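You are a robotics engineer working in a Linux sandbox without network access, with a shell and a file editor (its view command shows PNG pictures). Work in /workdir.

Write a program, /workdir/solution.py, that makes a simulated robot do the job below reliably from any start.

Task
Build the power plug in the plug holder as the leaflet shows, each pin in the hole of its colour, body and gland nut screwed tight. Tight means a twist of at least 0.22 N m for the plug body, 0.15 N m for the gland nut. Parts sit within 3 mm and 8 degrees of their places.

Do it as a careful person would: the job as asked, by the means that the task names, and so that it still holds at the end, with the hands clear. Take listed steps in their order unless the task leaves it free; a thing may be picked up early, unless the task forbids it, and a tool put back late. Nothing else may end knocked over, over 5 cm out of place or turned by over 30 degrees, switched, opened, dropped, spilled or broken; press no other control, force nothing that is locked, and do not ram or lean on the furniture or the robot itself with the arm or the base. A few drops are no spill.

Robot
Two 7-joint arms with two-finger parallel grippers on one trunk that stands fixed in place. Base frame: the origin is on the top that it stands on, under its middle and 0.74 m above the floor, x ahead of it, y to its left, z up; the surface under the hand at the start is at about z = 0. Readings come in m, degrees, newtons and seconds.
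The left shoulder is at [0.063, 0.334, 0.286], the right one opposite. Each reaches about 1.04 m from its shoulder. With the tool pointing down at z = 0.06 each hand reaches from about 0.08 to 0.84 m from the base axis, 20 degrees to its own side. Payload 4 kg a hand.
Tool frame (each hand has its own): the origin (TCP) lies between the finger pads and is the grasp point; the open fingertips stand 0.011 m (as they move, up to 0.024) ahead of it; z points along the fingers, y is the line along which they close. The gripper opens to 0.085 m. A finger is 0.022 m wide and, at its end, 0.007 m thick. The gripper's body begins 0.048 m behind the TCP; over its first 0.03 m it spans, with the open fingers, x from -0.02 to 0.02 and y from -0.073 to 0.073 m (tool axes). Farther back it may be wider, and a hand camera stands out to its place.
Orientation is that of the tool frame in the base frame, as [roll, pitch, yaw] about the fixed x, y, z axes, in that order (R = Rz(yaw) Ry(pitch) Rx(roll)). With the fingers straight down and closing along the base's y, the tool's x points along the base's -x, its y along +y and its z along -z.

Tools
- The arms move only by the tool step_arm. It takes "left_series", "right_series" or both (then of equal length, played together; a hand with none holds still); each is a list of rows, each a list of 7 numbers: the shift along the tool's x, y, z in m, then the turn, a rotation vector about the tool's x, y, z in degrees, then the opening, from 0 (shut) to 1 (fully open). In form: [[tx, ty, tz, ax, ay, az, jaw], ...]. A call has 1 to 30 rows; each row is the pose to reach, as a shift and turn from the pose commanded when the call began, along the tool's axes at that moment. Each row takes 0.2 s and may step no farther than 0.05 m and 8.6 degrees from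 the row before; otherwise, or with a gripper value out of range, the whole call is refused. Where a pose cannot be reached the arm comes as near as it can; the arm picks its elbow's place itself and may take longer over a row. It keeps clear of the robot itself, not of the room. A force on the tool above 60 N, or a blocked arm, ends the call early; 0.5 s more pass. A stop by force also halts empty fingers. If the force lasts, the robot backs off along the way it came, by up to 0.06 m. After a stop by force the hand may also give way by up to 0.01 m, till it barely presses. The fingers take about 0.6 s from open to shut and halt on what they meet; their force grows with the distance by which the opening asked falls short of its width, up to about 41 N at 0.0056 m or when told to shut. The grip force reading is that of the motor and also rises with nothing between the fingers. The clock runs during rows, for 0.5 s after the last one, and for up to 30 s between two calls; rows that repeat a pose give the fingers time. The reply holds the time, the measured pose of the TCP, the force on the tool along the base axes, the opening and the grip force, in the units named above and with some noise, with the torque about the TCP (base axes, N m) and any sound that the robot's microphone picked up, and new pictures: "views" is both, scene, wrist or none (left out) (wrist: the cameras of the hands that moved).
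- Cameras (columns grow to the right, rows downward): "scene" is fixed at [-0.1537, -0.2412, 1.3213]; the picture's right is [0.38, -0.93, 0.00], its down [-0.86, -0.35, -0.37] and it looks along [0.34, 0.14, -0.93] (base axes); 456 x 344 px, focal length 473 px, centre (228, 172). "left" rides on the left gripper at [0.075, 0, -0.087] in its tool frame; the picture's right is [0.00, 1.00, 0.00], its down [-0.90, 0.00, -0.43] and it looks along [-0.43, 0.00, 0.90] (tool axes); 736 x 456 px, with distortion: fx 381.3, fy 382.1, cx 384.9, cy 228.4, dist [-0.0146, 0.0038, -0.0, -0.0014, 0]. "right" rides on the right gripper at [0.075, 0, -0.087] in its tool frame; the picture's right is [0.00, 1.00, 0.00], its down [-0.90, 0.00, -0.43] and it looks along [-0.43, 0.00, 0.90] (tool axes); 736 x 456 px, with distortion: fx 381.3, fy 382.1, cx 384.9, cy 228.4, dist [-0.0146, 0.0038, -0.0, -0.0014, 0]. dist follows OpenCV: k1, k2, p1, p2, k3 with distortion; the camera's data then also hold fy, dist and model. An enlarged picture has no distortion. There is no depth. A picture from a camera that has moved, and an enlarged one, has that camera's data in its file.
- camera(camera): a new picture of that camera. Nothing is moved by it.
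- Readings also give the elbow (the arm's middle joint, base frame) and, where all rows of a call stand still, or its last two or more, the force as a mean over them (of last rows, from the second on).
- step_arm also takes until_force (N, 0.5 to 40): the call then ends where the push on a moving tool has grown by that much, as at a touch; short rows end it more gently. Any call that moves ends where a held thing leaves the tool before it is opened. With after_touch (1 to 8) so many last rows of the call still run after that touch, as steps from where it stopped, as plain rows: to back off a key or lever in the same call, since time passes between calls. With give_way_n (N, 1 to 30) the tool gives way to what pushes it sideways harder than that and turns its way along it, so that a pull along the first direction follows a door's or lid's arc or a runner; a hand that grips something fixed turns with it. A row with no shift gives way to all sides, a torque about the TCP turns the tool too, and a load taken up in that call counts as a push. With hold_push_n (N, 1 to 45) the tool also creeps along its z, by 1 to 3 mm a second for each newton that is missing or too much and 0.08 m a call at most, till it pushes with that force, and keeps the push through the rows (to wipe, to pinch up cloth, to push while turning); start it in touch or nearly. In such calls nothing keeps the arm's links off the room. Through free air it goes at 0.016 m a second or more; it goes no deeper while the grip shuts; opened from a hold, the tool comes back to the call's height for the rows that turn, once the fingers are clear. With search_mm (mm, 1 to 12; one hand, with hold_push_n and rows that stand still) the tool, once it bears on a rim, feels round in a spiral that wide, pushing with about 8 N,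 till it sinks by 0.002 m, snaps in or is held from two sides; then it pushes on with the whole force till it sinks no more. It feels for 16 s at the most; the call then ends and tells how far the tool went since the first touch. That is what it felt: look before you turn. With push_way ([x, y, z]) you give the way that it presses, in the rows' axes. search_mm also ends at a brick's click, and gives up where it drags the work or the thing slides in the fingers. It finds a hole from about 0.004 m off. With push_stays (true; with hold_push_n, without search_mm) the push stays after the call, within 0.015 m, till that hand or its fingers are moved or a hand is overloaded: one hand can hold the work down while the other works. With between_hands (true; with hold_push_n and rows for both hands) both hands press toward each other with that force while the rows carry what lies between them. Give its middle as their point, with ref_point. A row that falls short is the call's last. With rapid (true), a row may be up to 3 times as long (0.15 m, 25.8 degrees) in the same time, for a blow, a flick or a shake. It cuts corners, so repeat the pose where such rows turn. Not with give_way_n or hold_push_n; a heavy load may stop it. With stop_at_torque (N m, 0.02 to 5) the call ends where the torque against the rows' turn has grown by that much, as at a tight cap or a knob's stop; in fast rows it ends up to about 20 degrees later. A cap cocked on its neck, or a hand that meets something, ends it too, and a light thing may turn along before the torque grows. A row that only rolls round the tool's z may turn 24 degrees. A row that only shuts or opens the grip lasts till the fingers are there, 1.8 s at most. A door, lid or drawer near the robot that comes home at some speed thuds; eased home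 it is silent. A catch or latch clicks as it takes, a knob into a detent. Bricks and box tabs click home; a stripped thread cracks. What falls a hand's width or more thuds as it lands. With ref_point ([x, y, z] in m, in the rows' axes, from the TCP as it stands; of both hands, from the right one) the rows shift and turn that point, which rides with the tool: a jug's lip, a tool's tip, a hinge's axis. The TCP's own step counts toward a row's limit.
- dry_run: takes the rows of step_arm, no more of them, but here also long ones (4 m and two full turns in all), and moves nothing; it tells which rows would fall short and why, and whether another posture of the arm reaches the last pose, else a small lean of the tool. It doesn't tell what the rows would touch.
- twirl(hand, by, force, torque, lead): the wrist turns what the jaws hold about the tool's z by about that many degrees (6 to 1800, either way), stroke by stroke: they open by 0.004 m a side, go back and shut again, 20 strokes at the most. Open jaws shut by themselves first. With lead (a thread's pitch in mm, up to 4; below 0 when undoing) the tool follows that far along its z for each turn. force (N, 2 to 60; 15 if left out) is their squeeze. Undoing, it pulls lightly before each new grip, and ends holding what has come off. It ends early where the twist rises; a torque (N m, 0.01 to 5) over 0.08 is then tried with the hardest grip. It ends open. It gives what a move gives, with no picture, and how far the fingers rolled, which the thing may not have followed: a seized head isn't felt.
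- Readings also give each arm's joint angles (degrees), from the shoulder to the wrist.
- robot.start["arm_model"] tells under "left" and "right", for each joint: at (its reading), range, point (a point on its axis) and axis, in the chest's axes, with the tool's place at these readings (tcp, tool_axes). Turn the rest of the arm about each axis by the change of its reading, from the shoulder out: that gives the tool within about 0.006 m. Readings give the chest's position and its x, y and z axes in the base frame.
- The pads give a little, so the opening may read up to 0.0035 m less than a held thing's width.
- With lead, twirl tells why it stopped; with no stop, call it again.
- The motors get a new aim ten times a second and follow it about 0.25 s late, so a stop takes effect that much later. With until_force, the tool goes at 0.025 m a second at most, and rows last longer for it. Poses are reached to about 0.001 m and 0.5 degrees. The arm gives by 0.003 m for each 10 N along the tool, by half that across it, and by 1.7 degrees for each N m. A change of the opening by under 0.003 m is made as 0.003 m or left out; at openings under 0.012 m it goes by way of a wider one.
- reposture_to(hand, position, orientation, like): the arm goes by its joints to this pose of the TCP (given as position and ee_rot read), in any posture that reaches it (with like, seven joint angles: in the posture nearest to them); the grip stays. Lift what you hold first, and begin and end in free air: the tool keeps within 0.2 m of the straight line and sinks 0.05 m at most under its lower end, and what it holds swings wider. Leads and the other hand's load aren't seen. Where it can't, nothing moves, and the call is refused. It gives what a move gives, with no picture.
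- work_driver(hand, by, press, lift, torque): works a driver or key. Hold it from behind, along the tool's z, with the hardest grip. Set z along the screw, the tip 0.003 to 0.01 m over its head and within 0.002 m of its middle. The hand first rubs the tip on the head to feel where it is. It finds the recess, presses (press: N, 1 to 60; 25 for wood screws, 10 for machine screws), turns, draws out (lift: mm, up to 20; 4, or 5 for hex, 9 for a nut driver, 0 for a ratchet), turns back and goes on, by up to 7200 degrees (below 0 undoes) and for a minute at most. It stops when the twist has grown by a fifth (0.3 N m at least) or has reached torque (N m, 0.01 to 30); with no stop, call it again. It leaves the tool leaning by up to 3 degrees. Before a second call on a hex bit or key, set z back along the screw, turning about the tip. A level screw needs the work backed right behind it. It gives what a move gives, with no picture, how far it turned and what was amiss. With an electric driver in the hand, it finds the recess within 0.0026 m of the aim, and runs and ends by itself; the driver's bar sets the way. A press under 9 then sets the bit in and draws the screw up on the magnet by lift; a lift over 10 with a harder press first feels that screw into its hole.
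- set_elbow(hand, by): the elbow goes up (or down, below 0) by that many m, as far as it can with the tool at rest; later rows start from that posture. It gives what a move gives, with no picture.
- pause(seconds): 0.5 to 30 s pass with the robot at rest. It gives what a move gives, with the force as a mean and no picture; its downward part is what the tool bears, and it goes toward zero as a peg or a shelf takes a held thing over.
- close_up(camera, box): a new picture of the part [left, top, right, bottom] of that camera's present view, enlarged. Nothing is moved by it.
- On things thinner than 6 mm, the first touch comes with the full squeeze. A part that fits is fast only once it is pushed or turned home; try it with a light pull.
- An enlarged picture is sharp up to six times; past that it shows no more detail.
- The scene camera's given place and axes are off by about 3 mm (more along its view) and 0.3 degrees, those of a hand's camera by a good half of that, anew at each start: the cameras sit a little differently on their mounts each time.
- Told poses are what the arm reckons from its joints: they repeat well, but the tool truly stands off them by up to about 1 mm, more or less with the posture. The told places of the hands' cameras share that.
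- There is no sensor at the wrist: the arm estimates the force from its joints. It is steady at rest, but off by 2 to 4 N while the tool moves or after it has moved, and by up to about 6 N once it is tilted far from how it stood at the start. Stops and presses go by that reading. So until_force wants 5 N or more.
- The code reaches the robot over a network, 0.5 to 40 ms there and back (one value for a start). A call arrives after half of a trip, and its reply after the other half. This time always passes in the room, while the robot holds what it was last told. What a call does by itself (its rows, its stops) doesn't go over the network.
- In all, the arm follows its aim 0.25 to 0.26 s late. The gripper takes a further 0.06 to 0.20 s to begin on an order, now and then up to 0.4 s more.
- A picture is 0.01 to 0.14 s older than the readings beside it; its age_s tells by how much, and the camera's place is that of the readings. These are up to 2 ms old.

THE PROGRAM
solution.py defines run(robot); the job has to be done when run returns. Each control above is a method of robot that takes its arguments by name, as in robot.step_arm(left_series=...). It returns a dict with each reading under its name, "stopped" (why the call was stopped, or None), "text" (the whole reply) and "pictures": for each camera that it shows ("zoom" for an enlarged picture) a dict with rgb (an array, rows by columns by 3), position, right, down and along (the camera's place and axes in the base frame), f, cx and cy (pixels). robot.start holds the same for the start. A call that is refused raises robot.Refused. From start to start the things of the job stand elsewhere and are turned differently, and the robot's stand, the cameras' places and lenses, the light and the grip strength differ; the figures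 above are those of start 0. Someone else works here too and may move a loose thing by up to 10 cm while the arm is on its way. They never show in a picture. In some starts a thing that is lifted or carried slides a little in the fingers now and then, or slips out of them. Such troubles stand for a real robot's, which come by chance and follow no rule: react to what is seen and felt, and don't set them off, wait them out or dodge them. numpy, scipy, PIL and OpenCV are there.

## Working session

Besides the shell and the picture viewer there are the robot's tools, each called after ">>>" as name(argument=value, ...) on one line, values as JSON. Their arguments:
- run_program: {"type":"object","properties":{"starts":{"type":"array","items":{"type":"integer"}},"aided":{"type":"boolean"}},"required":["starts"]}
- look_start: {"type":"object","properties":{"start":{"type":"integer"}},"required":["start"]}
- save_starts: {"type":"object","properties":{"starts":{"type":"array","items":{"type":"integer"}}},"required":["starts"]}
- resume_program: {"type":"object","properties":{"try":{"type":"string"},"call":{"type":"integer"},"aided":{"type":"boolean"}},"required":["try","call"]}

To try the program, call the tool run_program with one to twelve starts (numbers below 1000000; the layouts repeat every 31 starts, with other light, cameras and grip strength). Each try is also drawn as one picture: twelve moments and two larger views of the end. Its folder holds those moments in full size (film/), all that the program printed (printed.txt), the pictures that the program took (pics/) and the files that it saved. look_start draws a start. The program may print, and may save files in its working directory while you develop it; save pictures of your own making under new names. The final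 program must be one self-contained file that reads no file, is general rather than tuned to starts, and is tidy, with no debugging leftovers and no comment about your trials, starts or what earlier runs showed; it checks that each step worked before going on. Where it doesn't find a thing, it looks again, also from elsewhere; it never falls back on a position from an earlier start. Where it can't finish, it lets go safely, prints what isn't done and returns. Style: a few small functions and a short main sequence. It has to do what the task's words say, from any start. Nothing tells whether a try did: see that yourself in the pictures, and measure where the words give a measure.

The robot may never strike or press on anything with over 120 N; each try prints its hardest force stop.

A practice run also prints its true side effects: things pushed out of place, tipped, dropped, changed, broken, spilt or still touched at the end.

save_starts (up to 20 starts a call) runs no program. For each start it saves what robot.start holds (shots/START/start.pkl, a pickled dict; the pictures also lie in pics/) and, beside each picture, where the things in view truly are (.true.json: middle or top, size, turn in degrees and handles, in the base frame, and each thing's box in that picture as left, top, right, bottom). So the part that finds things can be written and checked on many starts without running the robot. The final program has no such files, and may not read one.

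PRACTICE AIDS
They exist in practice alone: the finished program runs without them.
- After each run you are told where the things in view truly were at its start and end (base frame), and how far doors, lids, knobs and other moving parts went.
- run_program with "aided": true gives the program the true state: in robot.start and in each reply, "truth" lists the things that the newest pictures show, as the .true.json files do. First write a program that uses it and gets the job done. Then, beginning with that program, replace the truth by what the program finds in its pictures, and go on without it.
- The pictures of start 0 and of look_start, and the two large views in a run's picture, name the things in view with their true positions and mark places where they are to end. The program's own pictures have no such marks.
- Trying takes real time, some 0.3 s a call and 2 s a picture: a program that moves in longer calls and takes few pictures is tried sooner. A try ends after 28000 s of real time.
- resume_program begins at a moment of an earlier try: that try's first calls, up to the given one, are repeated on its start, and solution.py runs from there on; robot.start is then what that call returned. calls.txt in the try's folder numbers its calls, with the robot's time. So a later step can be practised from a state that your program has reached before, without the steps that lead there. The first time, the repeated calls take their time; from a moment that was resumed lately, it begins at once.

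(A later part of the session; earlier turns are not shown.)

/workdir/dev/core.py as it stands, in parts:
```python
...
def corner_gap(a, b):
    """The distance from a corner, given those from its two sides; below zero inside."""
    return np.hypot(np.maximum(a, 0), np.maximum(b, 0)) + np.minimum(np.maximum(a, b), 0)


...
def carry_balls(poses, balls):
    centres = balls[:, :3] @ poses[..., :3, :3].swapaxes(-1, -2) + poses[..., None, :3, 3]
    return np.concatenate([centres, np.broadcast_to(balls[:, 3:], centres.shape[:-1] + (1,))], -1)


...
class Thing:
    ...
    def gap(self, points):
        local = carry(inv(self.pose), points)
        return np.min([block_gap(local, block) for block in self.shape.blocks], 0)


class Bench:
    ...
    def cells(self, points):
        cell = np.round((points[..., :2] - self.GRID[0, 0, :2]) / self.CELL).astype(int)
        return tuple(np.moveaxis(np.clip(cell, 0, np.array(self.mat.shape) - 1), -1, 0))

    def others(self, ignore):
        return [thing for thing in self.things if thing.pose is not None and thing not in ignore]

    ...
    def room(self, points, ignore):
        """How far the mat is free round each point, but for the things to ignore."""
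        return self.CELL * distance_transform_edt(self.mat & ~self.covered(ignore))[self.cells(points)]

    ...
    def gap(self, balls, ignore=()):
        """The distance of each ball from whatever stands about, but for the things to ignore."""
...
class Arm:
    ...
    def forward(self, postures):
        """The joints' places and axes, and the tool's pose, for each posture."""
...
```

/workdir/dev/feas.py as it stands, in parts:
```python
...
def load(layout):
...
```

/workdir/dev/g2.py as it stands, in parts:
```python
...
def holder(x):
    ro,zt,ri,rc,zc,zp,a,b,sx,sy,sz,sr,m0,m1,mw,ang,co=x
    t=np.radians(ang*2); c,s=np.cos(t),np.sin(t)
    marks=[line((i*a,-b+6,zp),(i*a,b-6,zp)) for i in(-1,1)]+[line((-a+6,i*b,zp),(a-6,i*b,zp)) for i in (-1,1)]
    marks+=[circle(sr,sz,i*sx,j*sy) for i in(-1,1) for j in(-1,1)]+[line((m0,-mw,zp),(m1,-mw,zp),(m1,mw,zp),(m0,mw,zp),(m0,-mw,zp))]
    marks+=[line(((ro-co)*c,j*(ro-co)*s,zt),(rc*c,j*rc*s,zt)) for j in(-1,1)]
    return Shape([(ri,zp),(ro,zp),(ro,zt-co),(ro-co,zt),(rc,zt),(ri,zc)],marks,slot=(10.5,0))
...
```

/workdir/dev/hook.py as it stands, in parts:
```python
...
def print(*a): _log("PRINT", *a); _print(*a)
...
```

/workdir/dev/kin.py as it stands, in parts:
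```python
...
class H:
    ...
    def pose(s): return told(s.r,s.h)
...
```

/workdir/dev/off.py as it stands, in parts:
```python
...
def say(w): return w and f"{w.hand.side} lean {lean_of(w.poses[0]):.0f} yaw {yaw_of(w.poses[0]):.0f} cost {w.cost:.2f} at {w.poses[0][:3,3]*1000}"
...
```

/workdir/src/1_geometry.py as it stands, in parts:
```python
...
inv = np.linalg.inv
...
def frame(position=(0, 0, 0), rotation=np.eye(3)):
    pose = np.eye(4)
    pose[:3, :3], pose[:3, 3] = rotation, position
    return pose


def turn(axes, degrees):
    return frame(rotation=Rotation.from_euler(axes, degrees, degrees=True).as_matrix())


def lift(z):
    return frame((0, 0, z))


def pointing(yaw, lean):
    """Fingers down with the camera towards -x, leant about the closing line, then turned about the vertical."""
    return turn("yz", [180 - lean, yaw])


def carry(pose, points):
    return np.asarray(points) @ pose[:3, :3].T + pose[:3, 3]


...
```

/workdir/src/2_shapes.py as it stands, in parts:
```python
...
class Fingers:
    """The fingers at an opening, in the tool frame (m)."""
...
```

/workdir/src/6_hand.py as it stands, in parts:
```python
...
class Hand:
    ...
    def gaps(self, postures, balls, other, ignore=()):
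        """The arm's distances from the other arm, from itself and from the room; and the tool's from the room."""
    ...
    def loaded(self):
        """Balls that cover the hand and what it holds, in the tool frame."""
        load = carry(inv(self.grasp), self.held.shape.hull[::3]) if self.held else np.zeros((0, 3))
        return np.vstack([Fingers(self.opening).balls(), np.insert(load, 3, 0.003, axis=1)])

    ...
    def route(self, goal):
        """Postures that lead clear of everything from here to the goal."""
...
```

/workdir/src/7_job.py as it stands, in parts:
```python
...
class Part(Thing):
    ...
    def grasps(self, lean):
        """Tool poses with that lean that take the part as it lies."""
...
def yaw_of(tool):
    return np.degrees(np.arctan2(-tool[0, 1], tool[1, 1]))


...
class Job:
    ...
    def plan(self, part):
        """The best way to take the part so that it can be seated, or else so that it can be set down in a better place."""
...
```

View /workdir/dev/a.png

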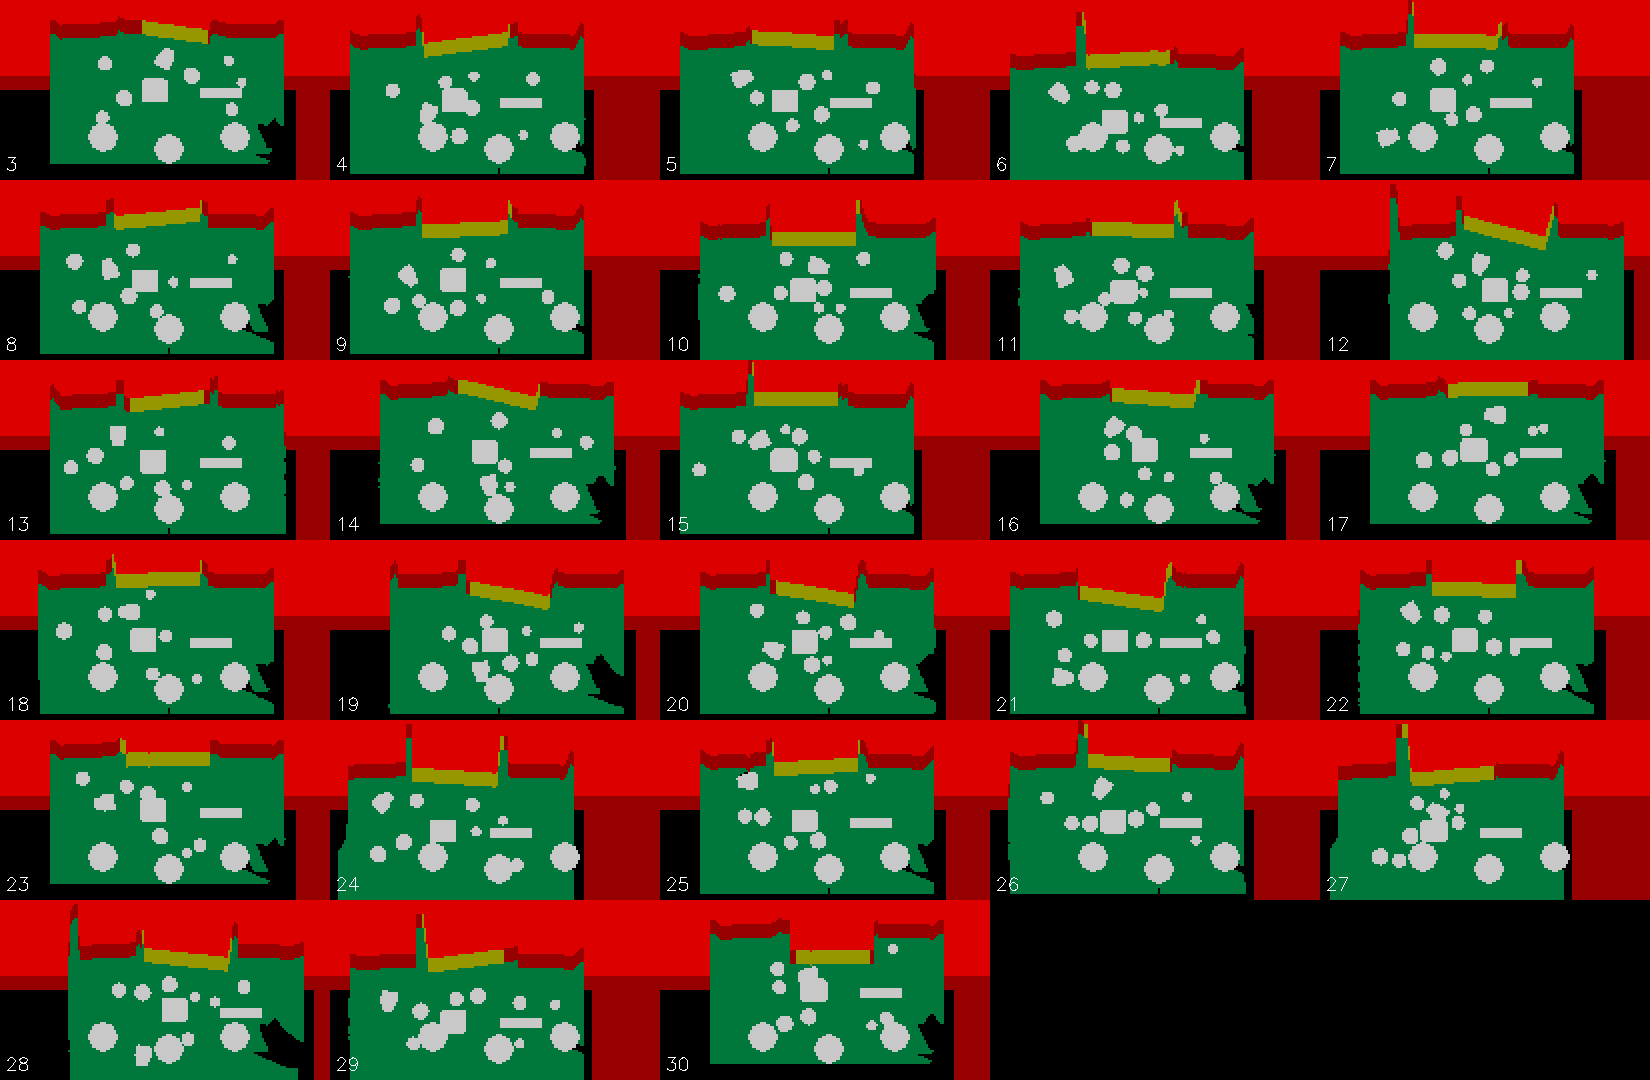

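```bash
cd /workdir/dev && cat > t14.py <<'EOF'
from feas import *
from t13 import why
job, by = load(30)
for p in job.parts[:9]: p.pose = p.place; job.stack.append(p)
p = by["body"]; print(p.centre, job.holder.pose[:3, 3], p.pose[:3, 2]); b = job.bench
p.cramped = True
def blockers(run, opening, ignore):
    balls = carry_balls(np.array(run), Fingers(opening).balls()); pts = balls[..., :3]; cells = b.cells(balls); out = {}
    for i, (f, top) in enumerate(b.fences): out[f"f{i}"] = corner_gap(f[cells], pts[..., 2] - top) - balls[..., 3]
    for t in b.others(ignore): out[t.name] = t.gap(pts) - balls[..., 3]
    out["floor"] = pts[..., 2] - balls[..., 3]
    return " ".join(f"{k}:{v.min()*1000:.0f}(b{v.min(0).argmin()})" for k, v in out.items() if v.min() < 0 and "pin" not in k)
for lean in (0, 45, -45):
    for tool in p.grasps(lean)[:1]:
        for roll in (0, -15, 15, -30, 30):
            t = p.pose @ turn("z", roll) @ inv(p.pose) @ tool
            print(lean, round(yaw_of(t)), roll, blockers([t], p.loose, [p]))
for bearing in (90, 270):
    lane = frame(p.centre * [1, 1, 0]) @ turn("z", bearing)
    back = carry(inv(lane) @ p.pose, p.shape.hull)[:, 0].min() - 0.025
    track = lane @ [*(frame((x, 0, 0)) for x in np.linspace(0.06 - 0.03, back, 6)), frame((back, 0, 0.04)), frame((back, 0, 0.1))]
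    print("goal room", b.room(carry(lane, [(l, 0, 0) for l in (0.06, 0.11, 0.17)]), b.things))
    for yaw in range(0, 360, 90):
        for lean in (0, -45, 45):
            print(bearing, yaw, lean, blockers(track @ frame((0, 0, 0.002 + abs(lean) / 5000)) @ pointing(yaw, lean) @ lift(-Fingers(0).tip), 0, [p]))
EOF
python3 t14.py; cat > t15.py <<'EOF'
from feas import *
for layout, name in ((9, "blue pin"), (15, "blue pin"), (25, "shell"), (16, "cage")):
    job, by = load(layout)
    for p in job.parts[:job.parts.index(by[name])]: p.pose = p.place; job.stack.append(p)
    w = job.plan(by[name]); h = w.hand; print(layout, say(w), np.degrees(w.posture).round())
    P = np.linspace(h.posture, w.posture, 9); a, t = h.gaps(P, h.loaded(), h.other.balls(h.other.posture), [h.held])
    print(np.c_[a[:, :2], a[:, 2:].min(1), a[:, 2:].argmin(1) / 1000, t.min(1), t.argmin(1) / 1000, h.arm.forward(P)[2][:, :3, 3]].round(3)[3:] * 1000)
    for k in range(3):
        try: print(np.degrees(h.route(w.posture)).round())
        except Trouble as e: print(e)
EOF
python3 t15.py
```

```text
[0.37 0.1  0.03] [ 0.29  0.08 -0.  ] [-0.13  0.99  0.  ]
0 97 0 f1:-0(b30) holder:-5(b5) shell:-21(b13) carrier:-18(b13) retainer:-19(b14) ring:-14(b13)
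0 97 -15 holder:-10(b11) shell:-30(b13) carrier:-27(b13) retainer:-23(b15) ring:-25(b13)
0 97 15 f0:-4(b30) f1:-9(b30) f2:-1(b32) holder:-1(b7) shell:-5(b13) carrier:-5(b13) retainer:-7(b13) ring:-0(b13)
0 97 -30 holder:-16(b13) shell:-38(b13) carrier:-29(b15) retainer:-24(b34) ring:-26(b14)
0 97 30 f0:-21(b30) f1:-17(b32) f2:-13(b32) f3:-4(b33)
45 97 0 holder:-7(b8) shell:-13(b13) carrier:-10(b13) retainer:-0(b13) ring:-17(b13)
45 97 -15 holder:-10(b11) shell:-22(b13) carrier:-15(b13) ring:-18(b13)
45 97 15 f0:-11(b30) f1:-14(b32) f2:-3(b32) holder:-2(b7) shell:-4(b13) carrier:-1(b13) retainer:-1(b13) ring:-3(b13)
45 97 -30 holder:-22(b13) shell:-24(b13) carrier:-4(b14) ring:-9(b14)
45 97 30 f0:-27(b30) f1:-34(b32) f2:-14(b33)
-45 97 0 f4:-1(b32) holder:-3(b2) shell:-3(b13) ring:-5(b13)
-45 97 -15 holder:-8(b11) shell:-8(b13) carrier:-1(b13) ring:-7(b13)
-45 97 15 f0:-8(b30) f1:-1(b32) f4:-20(b33)
-45 97 -30 holder:-19(b13) shell:-10(b13)
-45 97 30 f0:-13(b31) f1:-13(b32) f4:-46(b33)
goal room [0.06 0.06 0.1 ]
90 0 0 shell:-4(b14) carrier:-6(b15) retainer:-20(b15) ring:-2(b14)
90 0 -45 f4:-13(b32) holder:-2(b13) shell:-10(b15) carrier:-9(b15) retainer:-10(b15) ring:-6(b14)
90 0 45 holder:-1(b13) shell:-16(b15) carrier:-24(b15) retainer:-18(b15) ring:-9(b14)
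90 90 0 f2:-8(b36) f4:-16(b33)
90 90 -45 holder:-12(b30) shell:-28(b31) carrier:-36(b34) retainer:-46(b34) ring:-20(b14)
90 90 45 f0:-27(b36) f1:-57(b36) f2:-77(b36) f3:-66(b16) f4:-33(b32)
90 180 0 shell:-4(b31) carrier:-6(b32) retainer:-20(b32) ring:-2(b31)
90 180 -45 holder:-1(b30) shell:-16(b32) carrier:-24(b32) retainer:-18(b32) ring:-9(b31)
90 180 45 f4:-13(b15) holder:-2(b30) shell:-10(b32) carrier:-9(b32) retainer:-10(b32) ring:-6(b31)
90 270 0 retainer:-2(b36)
90 270 -45 f0:-2(b13) f1:-20(b34) f2:-44(b35) f3:-26(b35) f4:-33(b15)
90 270 45 holder:-12(b13) shell:-28(b14) carrier:-36(b34) retainer:-46(b34) ring:-20(b14)
goal room [0.06 0.06 0.06]
270 0 0 f4:-13(b15) shell:-4(b31) carrier:-6(b32) retainer:-20(b32) ring:-2(b31)
270 0 -45 holder:-2(b30) shell:-16(b32) carrier:-26(b32) retainer:-18(b32) ring:-9(b31)
270 0 45 f4:-13(b15)
270 90 0 retainer:-2(b36)
270 90 -45 f0:-2(b13) f1:-22(b34) f2:-44(b35) f3:-28(b35) f4:-58(b35)
270 90 45 holder:-12(b30) shell:-28(b31) carrier:-36(b34) retainer:-46(b34) ring:-20(b31)
270 180 0 f4:-13(b32) shell:-4(b14) carrier:-6(b15) retainer:-20(b15) ring:-2(b14)
270 180 -45 f4:-13(b32)
270 180 45 holder:-2(b13) shell:-16(b15) carrier:-26(b15) retainer:-18(b15) ring:-9(b14)
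270 270 0 f2:-11(b36) f4:-37(b36)
270 270 -45 holder:-12(b13) shell:-28(b14) carrier:-36(b34) retainer:-46(b34) ring:-20(b14)
270 270 45 f0:-27(b36) f1:-57(b36) f2:-78(b36) f3:-66(b16) f4:-58(b35)
9 right lean -0 yaw 180 cost 0.94 at [ 229.81 -110.83   95.9 ] [ -1.  10. -59. 123.  11.  53. -64.]
[[ 284.  224.  -24.   13.  156.   33.  285.  -63.  670.]
 [ 281.  231.   45.   12.  233.   33.  314.  -38.  560.]
 [ 301.  227.  109.   11.  252.   35.  323.  -38.  450.]
 [ 291.  214.  156.    9.  226.    6.  310.  -55.  349.]
 [ 293.  191.  193.    8.  215.   36.  277.  -82.  265.]
 [ 308.  144.  204.    0.  110.   20.  230. -111.  203.]]
no clear route for the right arm
[[ 48. -27. -43.  49.  72. 108. -31.]
 [ 28. -19. -34.  65.  74. 108. -43.]
 [ -1.  10. -59. 123.  11.  53. -64.]]
no clear route for the right arm
15 right lean -0 yaw 180 cost 0.92 at [ 229.77 -109.9    96.58] [ -1.  10. -59. 122.  11.  53. -64.]
[[ 284.  223.  -24.   13.  156.   33.  285.  -63.  671.]
 [ 281.  231.   44.   12.  233.   33.  313.  -38.  560.]
 [ 301.  227.  109.   11.  252.   35.  322.  -37.  450.]
 [ 291.  214.  156.    9.  249.   35.  309.  -55.  349.]
 [ 292.  192.  193.    8.  232.    7.  277.  -81.  266.]
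 [ 307.  145.  204.    0.  110.   20.  230. -110.  204.]]
no clear route for the right arm
[[ 48. -27. -43.  49.  72. 108. -31.]
 [ 28. -19. -34.  65.  74. 108. -43.]
 [ -1.  10. -59. 122.  11.  53. -64.]]
no clear route for the right arm
25 right lean 0 yaw 68 cost 0.74 at [141.11  53.81  51.06] [ 41.  30. -53. 107.  29.  57. 141.]
[[229. 221. -26.  13. 125.  33. 272.   4. 687.]
 [237. 231.  25.  13. 171.  33. 281.  65. 576.]
 [213. 238.  94.  13. 165.  33. 270.  98. 460.]
 [137. 239. 132.  13. 143.  36. 241. 105. 348.]
 [109. 223. 138.  13. 110.  36. 197.  88. 251.]
 [148. 207. 113.  18.  65.   7. 141.  54. 173.]]
no clear route for the right arm
no clear route for the right arm
no clear route for the right arm
16 left lean 0 yaw 152 cost 0.54 at [156.69 -49.3   41.64] [ 47.  30. -41. 110.  26.  49. -73.]
[[ 185.  226.  -12.   13.  154.   16.  285.   -9.  681.]
 [ 200.  237.   44.   13.  211.   16.  295.  -70.  565.]
 [ 197.  244.  113.   10.  225.   35.  285. -103.  442.]
 [ 131.  243.  145.   12.  204.   35.  256. -108.  325.]
 [ 115.  236.  150.   13.  126.   19.  211.  -88.  221.]
 [ 141.  222.  121.   18.   77.    0.  157.  -49.  138.]]
[[ 48. -27. -43.  49.  72. 108. -31.]
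 [ 46.  -6. -18.  58.  60.  97. -43.]
 [ 47.  30. -41. 110.  26.  49. -73.]]
[[ 48. -27. -43.  49.  72. 108. -31.]
 [ 48.  -2. -21.  74.  46.  88. -47.]
 [ 47.  30. -41. 110.  26.  49. -73.]]
[[ 48. -27. -43.  49.  72. 108. -31.]
 [ 47.  -9. -24.  60.  71. 108. -38.]
 [ 47.  30. -41. 110.  26.  49. -73.]]
```

```bash
cd /workdir; ls; wc -l src/* solution.py; ls dev | head -100; ls runs | tail -15
```

```text
dev
log.txt
pics
runs
shots
solution.py
src
start0
   109 src/1_geometry.py
   146 src/2_shapes.py
   168 src/3_vision.py
   185 src/4_room.py
    91 src/5_finding.py
   251 src/6_hand.py
   599 src/7_job.py
  1680 solution.py
  3229 total
a.png
b.png
ba.py
build.sh
cal.py
core.py
data.py
drop.py
e1.py
e2.py
e3.py
ed.py
exp.py
f0.txt
f1.txt
feas.py
full.py
g1.py
g2.py
g3.py
g4.py
g5.py
g6.py
geo.py
he_left.npy
he_right.npy
hook.py
kin.py
leaf.png
lib0.py
m.py
meas.py
mont.py
off.py
s.py
s_main.py
scene_m0.png
scene_m1.png
scene_m2.png
shapes0.py
src_v1
src_v2
src_v3
t1.py
t10.py
t11.py
t12.py
t13.py
t14.py
t15.py
t2.py
t3.py
t4.py
t5.py
t6.py
t7.py
t8.py
t9.py
tab.py
vis.py
x_data.py
x_lib.py
x_main.py
xb.sh
050_start26
050_start27
050_start6
051_start37
051_start42
051_start43
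051_start52
051_start53
051_start55
051_start56
051_start57
051_start58
051_start59
051_start60
051_start61
```

```bash
cd /workdir; cat src/1_geometry.py src/2_shapes.py src/4_room.py
```

```text
"""Builds the power plug in its holder.

Every part is a turned shape of known outline. The hand cameras find the parts by colour and silhouette, and
measure them by fitting their edges. Each part is measured again in the fingers, together with the plug below it,
just before it goes in, and once more after it was let go.
"""
import copy
import heapq
import itertools
import warnings
from dataclasses import dataclass
from functools import cached_property

import cv2
import numpy as np
from scipy.ndimage import binary_dilation, binary_erosion, binary_fill_holes, binary_opening, distance_transform_edt, label
from scipy.optimize import linear_sum_assignment
from scipy.spatial import KDTree
from scipy.spatial.transform import Rotation, Slerp

inv = np.linalg.inv
warnings.filterwarnings("ignore", "Gimbal lock")


class Trouble(Exception):
    """A step did not work out."""


class Refusal(Trouble):
    """The robot would not make a move."""


# ---------------------------------------------------------------- poses

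def frame(position=(0, 0, 0), rotation=np.eye(3)):
    pose = np.eye(4)
    pose[:3, :3], pose[:3, 3] = rotation, position
    return pose


def turn(axes, degrees):
    return frame(rotation=Rotation.from_euler(axes, degrees, degrees=True).as_matrix())


def lift(z):
    return frame((0, 0, z))


def pointing(yaw, lean):
    """Fingers down with the camera towards -x, leant about the closing line, then turned about the vertical."""
    return turn("yz", [180 - lean, yaw])


def carry(pose, points):
    return np.asarray(points) @ pose[:3, :3].T + pose[:3, 3]


def nudge(six, pivot=np.eye(4)):
    """The motion by a shift and a rotation vector, both in the axes of the pivot."""
    return pivot @ frame(six[:3], Rotation.from_rotvec(six[3:]).as_matrix()) @ inv(pivot)


def rotvec(pose):
    return Rotation.from_matrix(pose[..., :3, :3]).as_rotvec(degrees=True)


def tilt(pose):
    return np.degrees(np.arccos(np.clip(pose[2, 2], -1, 1)))


def heading(pose):
    return np.degrees(np.arctan2(pose[1, 0] - pose[0, 1], pose[0, 0] + pose[1, 1]))


def paced(poses, step):
    """Poses along the chain of the given ones, after its first, no more than the step and 8 degrees apart."""
    points, spins = poses[:, :3, 3], Rotation.from_matrix(poses[:, :3, :3])
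    angles = np.degrees((spins[:-1].inv() * spins[1:]).magnitude())
    times = np.cumsum([0, *np.maximum(np.linalg.norm(np.diff(points, axis=0), axis=1) / step, angles / 8) + 1e-6])
    ticks = np.linspace(0, times[-1], int(np.ceil(times[-1])) + 1)[1:]
    points = np.transpose([np.interp(ticks, times, values) for values in points.T])
    return np.array([frame(point, spin) for point, spin in zip(points, Slerp(times, spins)(ticks).as_matrix())])


def between(a, b, step):
    """Postures from one to the other, in which no joint turns by more than the step."""
    return np.linspace(a, b, 2 + int(np.abs(b - a).max() / step))


def shortest_chain(points, passable):
    """The numbers of the points that lead from the first to the second by passable legs, or None."""
    lengths = 0.3 + np.linalg.norm(points - points[:, None], axis=2)
    lengths[1, 1], queue, reached, tries = 0, [(0, 0, [0, 0])], set(), 0
    while queue and tries < 400:
        _, length, chain = heapq.heappop(queue)
        tries += chain[-1] not in reached
        if chain[-1] not in reached and passable(chain[-2:]):
            if chain[-1] == 1:
                return chain[1:]
            reached.add(chain[-1])
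            for point, leg in enumerate(lengths[chain[-1]]):
                heapq.heappush(queue, (length + leg + 1.5 * lengths[point, 1], length + leg, chain + [point]))
    return None


def wrap(angle, period=360):
    return (angle + period / 2) % period - period / 2


# ---------------------------------------------------------------- the parts' shapes (mm, z up, keys towards +x)

def circle(r, z, x=0.0, y=0.0):
    """A circle as short pieces of edge."""
    angles = np.linspace(0, 2 * np.pi, int(np.clip(3 * r, 14, 60)), endpoint=False)[:, None] + [-0.01, 0.01]
    return np.stack([x + r * np.cos(angles), y + r * np.sin(angles), z + 0 * angles], -1)


def line(*corners):
    """A chain of lines as short pieces of edge."""
    pieces = []
    for a, b in itertools.pairwise(np.array(corners, float)):
        length = np.linalg.norm(b - a)
        count = int(np.clip(length / 1.2, 2, 24))
        pieces.append(a + (b - a) * ((np.arange(count)[:, None] + 0.5) / count + np.array([-0.1, 0.1]) / length)[..., None])
    return np.concatenate(pieces)


def mirrored(*corners):
    return np.concatenate([line(*corners), line(*corners) * [1, -1, 1]])


class Shape:
    """A turned shape.

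    outline: its section as (radius, height); corners given as lists show no rim.
    blocks: what it takes up, as (half length, half width, rounding, bottom, top).
    marks: further edges.  slot: half width and bottom of a cut through the wall."""

    def __init__(self, outline, blocks, marks=(), slot=(0, 0)):
        self.outline, self.blocks, self.slot = np.array(outline, float), np.array(blocks) / 1000, slot
        self.radius, self.height = self.blocks[:, 2].max(), self.blocks[:, 4].max()
        section = cv2.fillPoly(np.zeros((1000, 700), np.uint8), [np.int32(10 * self.outline + [0, 50])], 1)
        self.section = cv2.erode(section, np.ones((5, 5)))
        rims = [circle(*corner) for corner in outline if isinstance(corner, tuple)]
        self.fixed = np.concatenate([*(rim[~self.in_slot(rim[:, 0])] for rim in rims), *marks])
        rounds = circle(7, 0)[:, 0] / 7
        self.hulls = [np.vstack([r * rounds + np.sign(rounds) * [a, b, 0] + [0, 0, z] for z in ends]) for a, b, r, *ends in self.blocks]
        self.hull = np.vstack(self.hulls)

    def in_slot(self, mm):
        return (mm[..., 0] > 0) & (np.abs(mm[..., 1]) < self.slot[0]) & (mm[..., 2] > self.slot[1])

    def holds(self, points):
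        mm = 1000 * points
        row = np.clip(10 * mm[..., 2] + 50.5, 0, 999).astype(int)
        column = np.clip(10 * np.hypot(mm[..., 0], mm[..., 1]) + 0.5, 0, 699).astype(int)
        return (self.section[row, column] > 0) & ~self.in_slot(mm)

    def edges(self, eye):
        """Its rims and marks, and its flanks as they show from the eye, in m."""
        pieces = [self.fixed]
        away, bearing = 1000 * np.hypot(eye[0], eye[1]) + 1e-6, np.arctan2(eye[1], eye[0])
        for (r0, z0), (r1, z1) in itertools.pairwise(self.outline):
            cosine = (r0 + (r1 - r0) / (z1 - z0) * (1000 * eye[2] - z0)) / away if z1 - z0 > 2 else 1
            for angle in bearing + np.arccos(cosine) * np.array([-1, 1]) if abs(cosine) < 0.9 else ():
                pieces.append(line(*[(r * np.cos(angle), r * np.sin(angle), z) for r, z in ((r0, z0), (r1, z1))]))
        return np.concatenate(pieces) / 1000


class Rack(Shape):
    def holds(self, points):
        return block_gap(points, self.blocks[-1]) < -0.0003


class Pin(Shape):
    def __init__(self, shaft, length):
        head = [(6.7, -21), (6.7, -18.6), (5.5, -18.6), (5.5, -2), (4.05, 0), (2.75, 0)]
        super().__init__([[0, 0], [shaft / 2, 0], [shaft, 2], [shaft, length - 21], *((r, length + z) for r, z in head),
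                          [2.75, length - 8], [0, length - 8]],
                         [(0, 0, shaft, 0, length - 21), (0, 0, 6.7, length - 21, length - 18), (0, 0, 5.5, length - 18, length)],
                         marks=4 * [circle(shaft, 0.75 * shaft)])  # the tip tells most about how a held pin has swung


class Fingers:
    """The fingers at an opening, in the tool frame (m)."""
    OPEN = 0.085

    def __init__(self, opening):
        self.half = opening / 2
        self.tip = np.sqrt(0.0565 ** 2 - (self.half - 0.0058) ** 2) - 0.0323

    def holds(self, points):
        x, y, back = np.abs(points[..., 0]), np.abs(points[..., 1]) - self.half, self.tip - points[..., 2]
        pad = (x < 0.0115) & (y > 0) & (y < np.where(back > 0.005, 0.014, 0.0075)) & (back > -0.0005)
        return pad | ((x < 0.02) & (back > 0.04) & (y > np.interp(points[..., 2], [-0.05, -0.02], [-self.half, 0])))

    def edges(self, eye):
        """The edges of the pads when fully open, as the hand's own camera sees them."""
        return np.concatenate([mirrored((11, 49.1, 5), (11, 49.1, -26.8), (11, 43.94, -26.8)),
                               mirrored((11, 43.94, 5), (11, 43.94, -26.8), (-11, 43.94, -26.8)),
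                               mirrored((-11, 42.66, -26.8), (-11, 42.66, 5)),
                               mirrored((-6, 42.66, 10.6), (6, 42.66, 10.6)),
                               mirrored((10, 43.7, 8.5), (10, 48.1, 8.5))]) / 1000

    def balls(self):
        """Balls (x, y, z, radius) that cover the hand, with a margin."""
        half, tip = self.half, self.tip
        side = [(x, half + y, tip - back, 0.0015) for x in (-0.0105, 0, 0.0105)
                for y, back in ((0.0005, 0.0015), (0.0065, 0.0015), (0.012, 0.008))]
        side += [(x, half + 0.007, tip - back, 0.008) for x in (-0.005, 0.005) for back in (0.016, 0.03)]
        side += [(0, half + 0.018, tip - 0.05, 0.023), (0, 0.6 * half + 0.032, -0.055, 0.022),
                 (0, 0.056, -0.075, 0.023), (0.05, 0.026, -0.146, 0.034)]
        middle = [(0, 0, -0.088, 0.042), (0, 0, -0.122, 0.048), (0.08, 0, -0.097, 0.027), (0.052, 0, -0.11, 0.02)]
        return np.array(side + [(x, -y, z, r) for x, y, z, r in side] + middle)


class Bare:
    """Only the edges of a shape: it hides nothing."""

    def __init__(self, shape):
        self.edges = shape.edges

    def holds(self, points):
        return np.zeros(points.shape[:-1], bool)


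HOLES = [(15.15 * np.cos(a), 15.15 * np.sin(a)) for a in np.radians(72 * np.arange(5))]  # in the order of the colours
PIN_COLOURS = {"green": (25, 140, 55), "brown": (125, 70, 30), "black": (30, 32, 32), "grey": (140, 145, 148), "blue": (20, 85, 190)}
SOCKETS = [frame((0, 0.038 * place, 0.0065)) for place in range(-2, 3)]

HOLDER = Shape([[29.85, 10], [38.2, 10], (38.2, 35), (30.9, 35), (29.85, 30.6), (29.85, 10)],
               [(44, 50, 6, 0, 10), (0, 0, 38.2, 0, 35)],
               [mirrored((44, 56, 10), (-44, 56, 10)), mirrored((50, 50, 10), (50, 0, 10)),
                mirrored((-50, 50, 10), (-50, 0, 10)), mirrored((36.9, 9.8, 35), (29.9, 7.9, 35)),
                mirrored((38.3, 0, 10), (38.3, 6.9, 10), (48.25, 6.9, 10), (48.25, 0, 10)),
                *(circle(4, 11.8, x, y) for x in (-40, 40) for y in (-46, 46))], slot=(10.5, 0))
RACK = Rack([[0, 0]], [(17, 112, 0, 0, 4), (13.5, 95, 0, 0, 36)], [mirrored((13.5, 0, 36), (13.5, 95, 36), (-13.5, 95, 36), (-13.5, 0, 36))])
SHELL = Shape([(24.9, 0), (28.8, 0), [28.8, 39], [29.55, 40.5], (29.55, 47), (25.7, 47), (25.7, 63.3), (25, 64), (23.8, 64),
               (23.1, 63.2), (23.1, 44), (20, 44), [20, 41], [24.9, 41]],
              [(0, 0, 29.5, 0, 47), (0, 0, 25.7, 0, 64)],
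              [mirrored((24.9, 6.5, 47), (24.9, 6.5, 63.3), (22.4, 6.2, 63.9), (22.2, 6.2, 47))], slot=(7, 47.5))
CARRIER = Shape([[0, 0], [21.4, 0], (22.55, 1.2), (22.55, 30), [0, 30]], [(0, 0, 22.5, 0, 30)],
                [*(circle(7.08, 30, *hole) for hole in HOLES), circle(5.55, 30, *HOLES[0]),
                 *(circle(4.53, 30, *hole) for hole in HOLES[1:]), circle(4.3, 0, *HOLES[0]),
                 *(circle(3.3, 0, *hole) for hole in HOLES[1:]), mirrored((22, 5.35, 30), (24.8, 5.35, 30), (24.8, 0, 30))])
PIN, EARTH_PIN = Pin(2.75, 83), Pin(3.8, 85)
RETAINER = Shape([[0, 0], (24.25, 0.2), (24.25, 11.6), [0, 11.6]], [(0, 0, 24.2, 0, 12)],
                 [circle(5.95, 11.4, *hole) for hole in HOLES])
RING = Shape([(26.1, 0.2), (29.45, 0.2), (29.45, 7.6), (26.1, 7.6)], [(0, 0, 29.5, 0, 8)])
BODY = Shape([(26.8, 0), (29.4, 0), (29.4, 42), (18.7, 62.5), [18.7, 64.5], [17.2, 64.5], (17.2, 78.8), (14.6, 78.8), [14.6, 60],
              [26.8, 40]], [(0, 0, 29.5, 0, 42), (0, 0, 24.5, 0, 52), (0, 0, 19.5, 0, 63), (0, 0, 17.3, 0, 79)])
CAGE = Shape([(11.85, 0), (14.1, 0), (14.1, 23.4), [13.4, 24], (12.9, 24), (11.85, 23)], [(0, 0, 14.1, 0, 24)])
GROMMET = Shape([[7, 0], [10.7, 0], (11.35, 0.7), [11.35, 16], (13.45, 16), (13.45, 24.3), [12.4, 25], [7.8, 25], (7.05, 24.2)],
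                [(0, 0, 11.4, 0, 16), (0, 0, 13.5, 16, 25)])
NUT = Shape([[18, 0], (22.5, 0), (22.5, 28.4), (20.1, 33), (8.92, 33), (8.92, 28.5), [18, 28.5]], [(0, 0, 22.5, 0, 33)])

# ---------------------------------------------------------------- room to move

def corner_gap(a, b):
    """The distance from a corner, given those from its two sides; below zero inside."""
    return np.hypot(np.maximum(a, 0), np.maximum(b, 0)) + np.minimum(np.maximum(a, b), 0)


def block_gap(points, block):
    """The distance of the points from a block (half length, half width, rounding, bottom, top)."""
    length, width, rounding, bottom, top = block
    side = corner_gap(np.abs(points[..., 0]) - length, np.abs(points[..., 1]) - width) - rounding
    return corner_gap(side, np.maximum(bottom - points[..., 2], points[..., 2] - top))


def ball_gap(balls, others):
    """The least distance between two sets of balls (x, y, z, radius)."""
    balls, others = balls[..., :, None, :], others[..., None, :, :]
    return (np.linalg.norm(balls[..., :3] - others[..., :3], axis=-1) - balls[..., 3] - others[..., 3]).min((-1, -2))


def carry_balls(poses, balls):
    centres = balls[:, :3] @ poses[..., :3, :3].swapaxes(-1, -2) + poses[..., None, :3, 3]
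    return np.concatenate([centres, np.broadcast_to(balls[:, 3:], centres.shape[:-1] + (1,))], -1)


def rod(start, end, radius, count):
    return np.insert(np.linspace(start, end, count, axis=-2), 3, radius, axis=-1)


@dataclass(eq=False)
class Thing:
    name: str
    shape: Shape
    colour: str
    pose = None  # while it is not known
    mistaken = ()  # places where something else was taken for it

    centre = property(lambda self: carry(self.pose, (0, 0, self.shape.height / 2)))

    def gap(self, points):
        local = carry(inv(self.pose), points)
        return np.min([block_gap(local, block) for block in self.shape.blocks], 0)


class Bench:
    """What stands on the bench, as far as it has been seen."""
    CELL = 0.01
    GRID = np.stack(np.meshgrid(np.arange(-0.5, 1, CELL), np.arange(-1.1, 1.1, CELL), 0.0, indexing="ij"), -1)[:, :, 0]
    MAST = [(np.eye(4), (0, 0, 0.052, 0, 0.05)), (np.eye(4), (0, 0, 0.035, 0, 0.1)),
            (frame((-0.02, 0, 0)), (0.093, 0.028, 0, 0.085, 0.11)), (frame((0, 0, 0.1)) @ turn("y", -10.5), (0, 0, 0.026, 0, 0.75)),
            (frame((-0.12, 0, 0)), (0.04, 0.09, 0.06, 0.8, 1.1))]
    SLOPE = ((0, 0.04), (2, 0.07), (4, 0.11), (7, 0.28))  # how high the leaning leaflet may be, so many cells behind its foot

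    def __init__(self, things):
        self.things, self.feet = things, [np.zeros(3)]
        self.floor = 0.15  # nothing is known at first, so the arms stay high
        self.seen = self.mat = np.zeros(self.GRID.shape[:2], bool)
        self.pallor = np.zeros(self.mat.shape)
        self.fence_off(self.GRID[..., 0] > 0.4, -0.45, 0.5)

    def note(self, view):
        """Add what the view shows of the mat. The bench is the stretch of mat in front of the robot."""
        pixels = view.pixels(self.GRID)
        self.seen = self.seen | (view.shows(pixels) & (sample(view.masks["mat"], pixels) > 0.9))
        self.pallor += view.shows(pixels) * sample(view.masks["light"] - view.masks["yellow"], pixels)
        patches = label(binary_opening(self.seen))[0]
        front = patches[np.linalg.norm(self.GRID - [0.2, 0, 0], axis=-1) < 0.25]
        self.mat = binary_fill_holes(self.seen & binary_dilation(patches == np.bincount(front[front > 0], minlength=1).argmax()))

    def chart(self):
        """Fence off what is not mat, now that all things on it are known."""
        across, self.floor = self.GRID[..., 1][self.mat], 0
        self.fence_off(~binary_fill_holes(self.mat | self.covered()) & (self.GRID[..., 0] > 0.3), across.min(initial=0), across.max(initial=0))

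    def fence_off(self, stock, right, left):
        """Keep the arms from the stock's cells and all behind them, from the next bench, and from the shelf at the left."""
        x, y, stock = self.GRID[..., 0], self.GRID[..., 1], np.logical_or.accumulate(stock)
        behind = [np.pad(stock, ((cells, 0), (0, 0)))[:len(stock)] for cells in range(19)]
        white = np.sum(self.pallor * (stock & ~behind[4] & (x > 0.32)), 0) > 0
        leaflet = binary_dilation(binary_erosion(white, iterations=15), iterations=12)
        zones = [(behind[cells], top) for cells, top in self.SLOPE]
        zones += [(stock & ~leaflet | (y < right - 0.05), 0.16), (behind[18] | (x > 0.05) & ((y < right - 0.25) | (y > left)), 2.0)]
        self.fences = [(self.CELL * (distance_transform_edt(~cells) - distance_transform_edt(cells)), top) for cells, top in zones]

    def cells(self, points):
        cell = np.round((points[..., :2] - self.GRID[0, 0, :2]) / self.CELL).astype(int)
        return tuple(np.moveaxis(np.clip(cell, 0, np.array(self.mat.shape) - 1), -1, 0))

    def others(self, ignore):
        return [thing for thing in self.things if thing.pose is not None and thing not in ignore]

    def covered(self, ignore=()):
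        """The cells on which things stand, or the robot itself."""
        gaps = [thing.gap(self.GRID + [0, 0, thing.centre[2]]) for thing in self.others(ignore)]
        return np.min(gaps + [np.linalg.norm(self.GRID - foot, axis=-1) - 0.06 for foot in self.feet], 0) < 0.012

    def room(self, points, ignore):
        """How far the mat is free round each point, but for the things to ignore."""
        return self.CELL * distance_transform_edt(self.mat & ~self.covered(ignore))[self.cells(points)]

    def detour(self, line, part):
        """The shifts that bend a line so that the part is carried round other things rather than over them."""
        share, pulls = np.linspace(0, 1, len(line))[:, None], np.array(list(itertools.product(np.arange(-3, 4) / 10, repeat=4)))[:, None]
        shifts = 3 * share * (1 - share) * (pulls[..., :2] * (1 - share) + pulls[..., 2:] * share)
        tolls = 1 + 20 * np.exp(-self.room(line + shifts, [part]) / 0.03)
        return shifts[np.sum(tolls * np.linalg.norm(np.gradient(line + shifts, axis=1), axis=2), 1).argmin()]

    def gap(self, balls, ignore=()):
        """The distance of each ball from whatever stands about, but for the things to ignore."""
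        points, cells = balls[..., :3], self.cells(balls)
        gaps = np.min([corner_gap(fence[cells], points[..., 2] - top) for fence, top in self.fences], 0)
        for pose, block in self.MAST:
            gaps = np.minimum(gaps, block_gap(carry(inv(pose), points), block))
        low = points[..., 2] - balls[..., 3] < 0.24
        near = gaps[low]
        for thing in self.others(ignore):
            near = np.minimum(near, thing.gap(points[low]))
        gaps[low] = near
        return np.minimum(gaps, points[..., 2] - self.floor) - balls[..., 3]


class Arm:
    """An arm's joints, from the robot's own model."""
    MARGINS = np.radians([4, 4, 4, 2, 4, 3, 8])

    def __init__(self, model, chest):
        self.at = np.radians(model["at"])
        self.low, self.high = np.radians(model["range"]).T + [self.MARGINS, -self.MARGINS]
        self.low[5] = np.radians(25)  # the wrist stays bent the same way
        self.points = np.array(model["point"]) + chest
        self.axes = np.array(model["axis"]) / np.linalg.norm(model["axis"], axis=1)[:, None]
        self.tool = frame(np.array(model["tcp"]) + chest, Rotation.from_matrix(np.array(model["tool_axes"]).T).as_matrix())
        self.base = self.points[0] * [1, 1, 0]
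        self.column = np.vstack([rod(self.base + [0, 0, 0.02], self.base + [0, 0, 0.22], 0.05, 9),
                                 [*self.base[:2], self.points[1, 2], 0.068], [*(self.base + [-0.05, 0, 0.03]), 0.045]])
        low, high = self.low.copy(), self.high.copy()
        low[1:3], high[2] = np.radians([-40, -25]), np.radians(25)
        self.stock = np.random.default_rng(0).uniform(low, high, (30000, 7))
        self.index = KDTree(self.traits(self.forward(self.stock)[2]))

    @staticmethod
    def traits(tools):
        return np.hstack([tools[:, :3, 3] - 0.31 * tools[:, :3, 2], 0.15 * tools[:, :3, 2], 0.08 * tools[:, :3, 0]])

    def forward(self, postures):
        """The joints' places and axes, and the tool's pose, for each posture."""
        spin, shift = np.tile(np.eye(3), (len(postures), 1, 1)), np.zeros((len(postures), 3))
        points, axes = [], []
        for point, axis, angles in zip(self.points, self.axes, (postures - self.at).T[..., None, None]):
            points.append(spin @ point + shift)
            axes.append(spin @ axis)
            cross = np.cross(np.eye(3), axis)
            spin = spin @ (np.eye(3) + np.sin(angles) * cross + (1 - np.cos(angles)) * (cross @ cross))
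            shift = points[-1] - spin @ point
        tools = np.tile(np.eye(4), (len(postures), 1, 1))
        tools[:, :3, :3], tools[:, :3, 3] = spin @ self.tool[:3, :3], spin @ self.tool[:3, 3] + shift
        return np.stack(points, 1), np.stack(axes, 1), tools

    def guesses(self, goals, count):
        """Postures with the elbow up that bring the tool near each goal."""
        return self.stock[self.index.query(self.traits(goals), count)[1]].reshape(-1, 7)

    def solve(self, goals, postures):
        """The postures near the given ones that reach the goals, and which of them do."""
        postures, left = postures.copy(), np.arange(len(goals))
        for _ in range(25):
            points, axes, tools = self.forward(postures[left])
            spins = Rotation.from_matrix(goals[left, :3, :3] @ tools[:, :3, :3].swapaxes(1, 2)).as_rotvec()
            miss = np.hstack([goals[left, :3, 3] - tools[:, :3, 3], 0.3 * spins])
            gain = np.concatenate([np.cross(axes, tools[:, None, :3, 3] - points), 0.3 * axes], 2)
            step = (gain @ np.linalg.solve(gain.swapaxes(1, 2) @ gain + 1e-4 * np.eye(6), miss[..., None]))[..., 0]
            step /= np.maximum(1, np.abs(step).max(1, keepdims=True) / 0.4)
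            postures[left] = np.clip(postures[left] + step, self.low, self.high)
            left = left[np.linalg.norm(miss, axis=1) > 5e-4]
            if not len(left):
                break
        return postures, ~np.isin(np.arange(len(goals)), left)

    def links(self, postures):
        """Balls that cover the upper arm, the forearm and the wrist; and the tool's poses."""
        points, _, tools = self.forward(postures)
        return (rod(points[:, 1], points[:, 3], 0.06, 9), rod(points[:, 3], points[:, 5], 0.055, 8)[:, 1:],
                rod(points[:, 5], tools[:, :3, 3] - 0.15 * tools[:, :3, 2], 0.048, 6)[:, 1:], tools)
```

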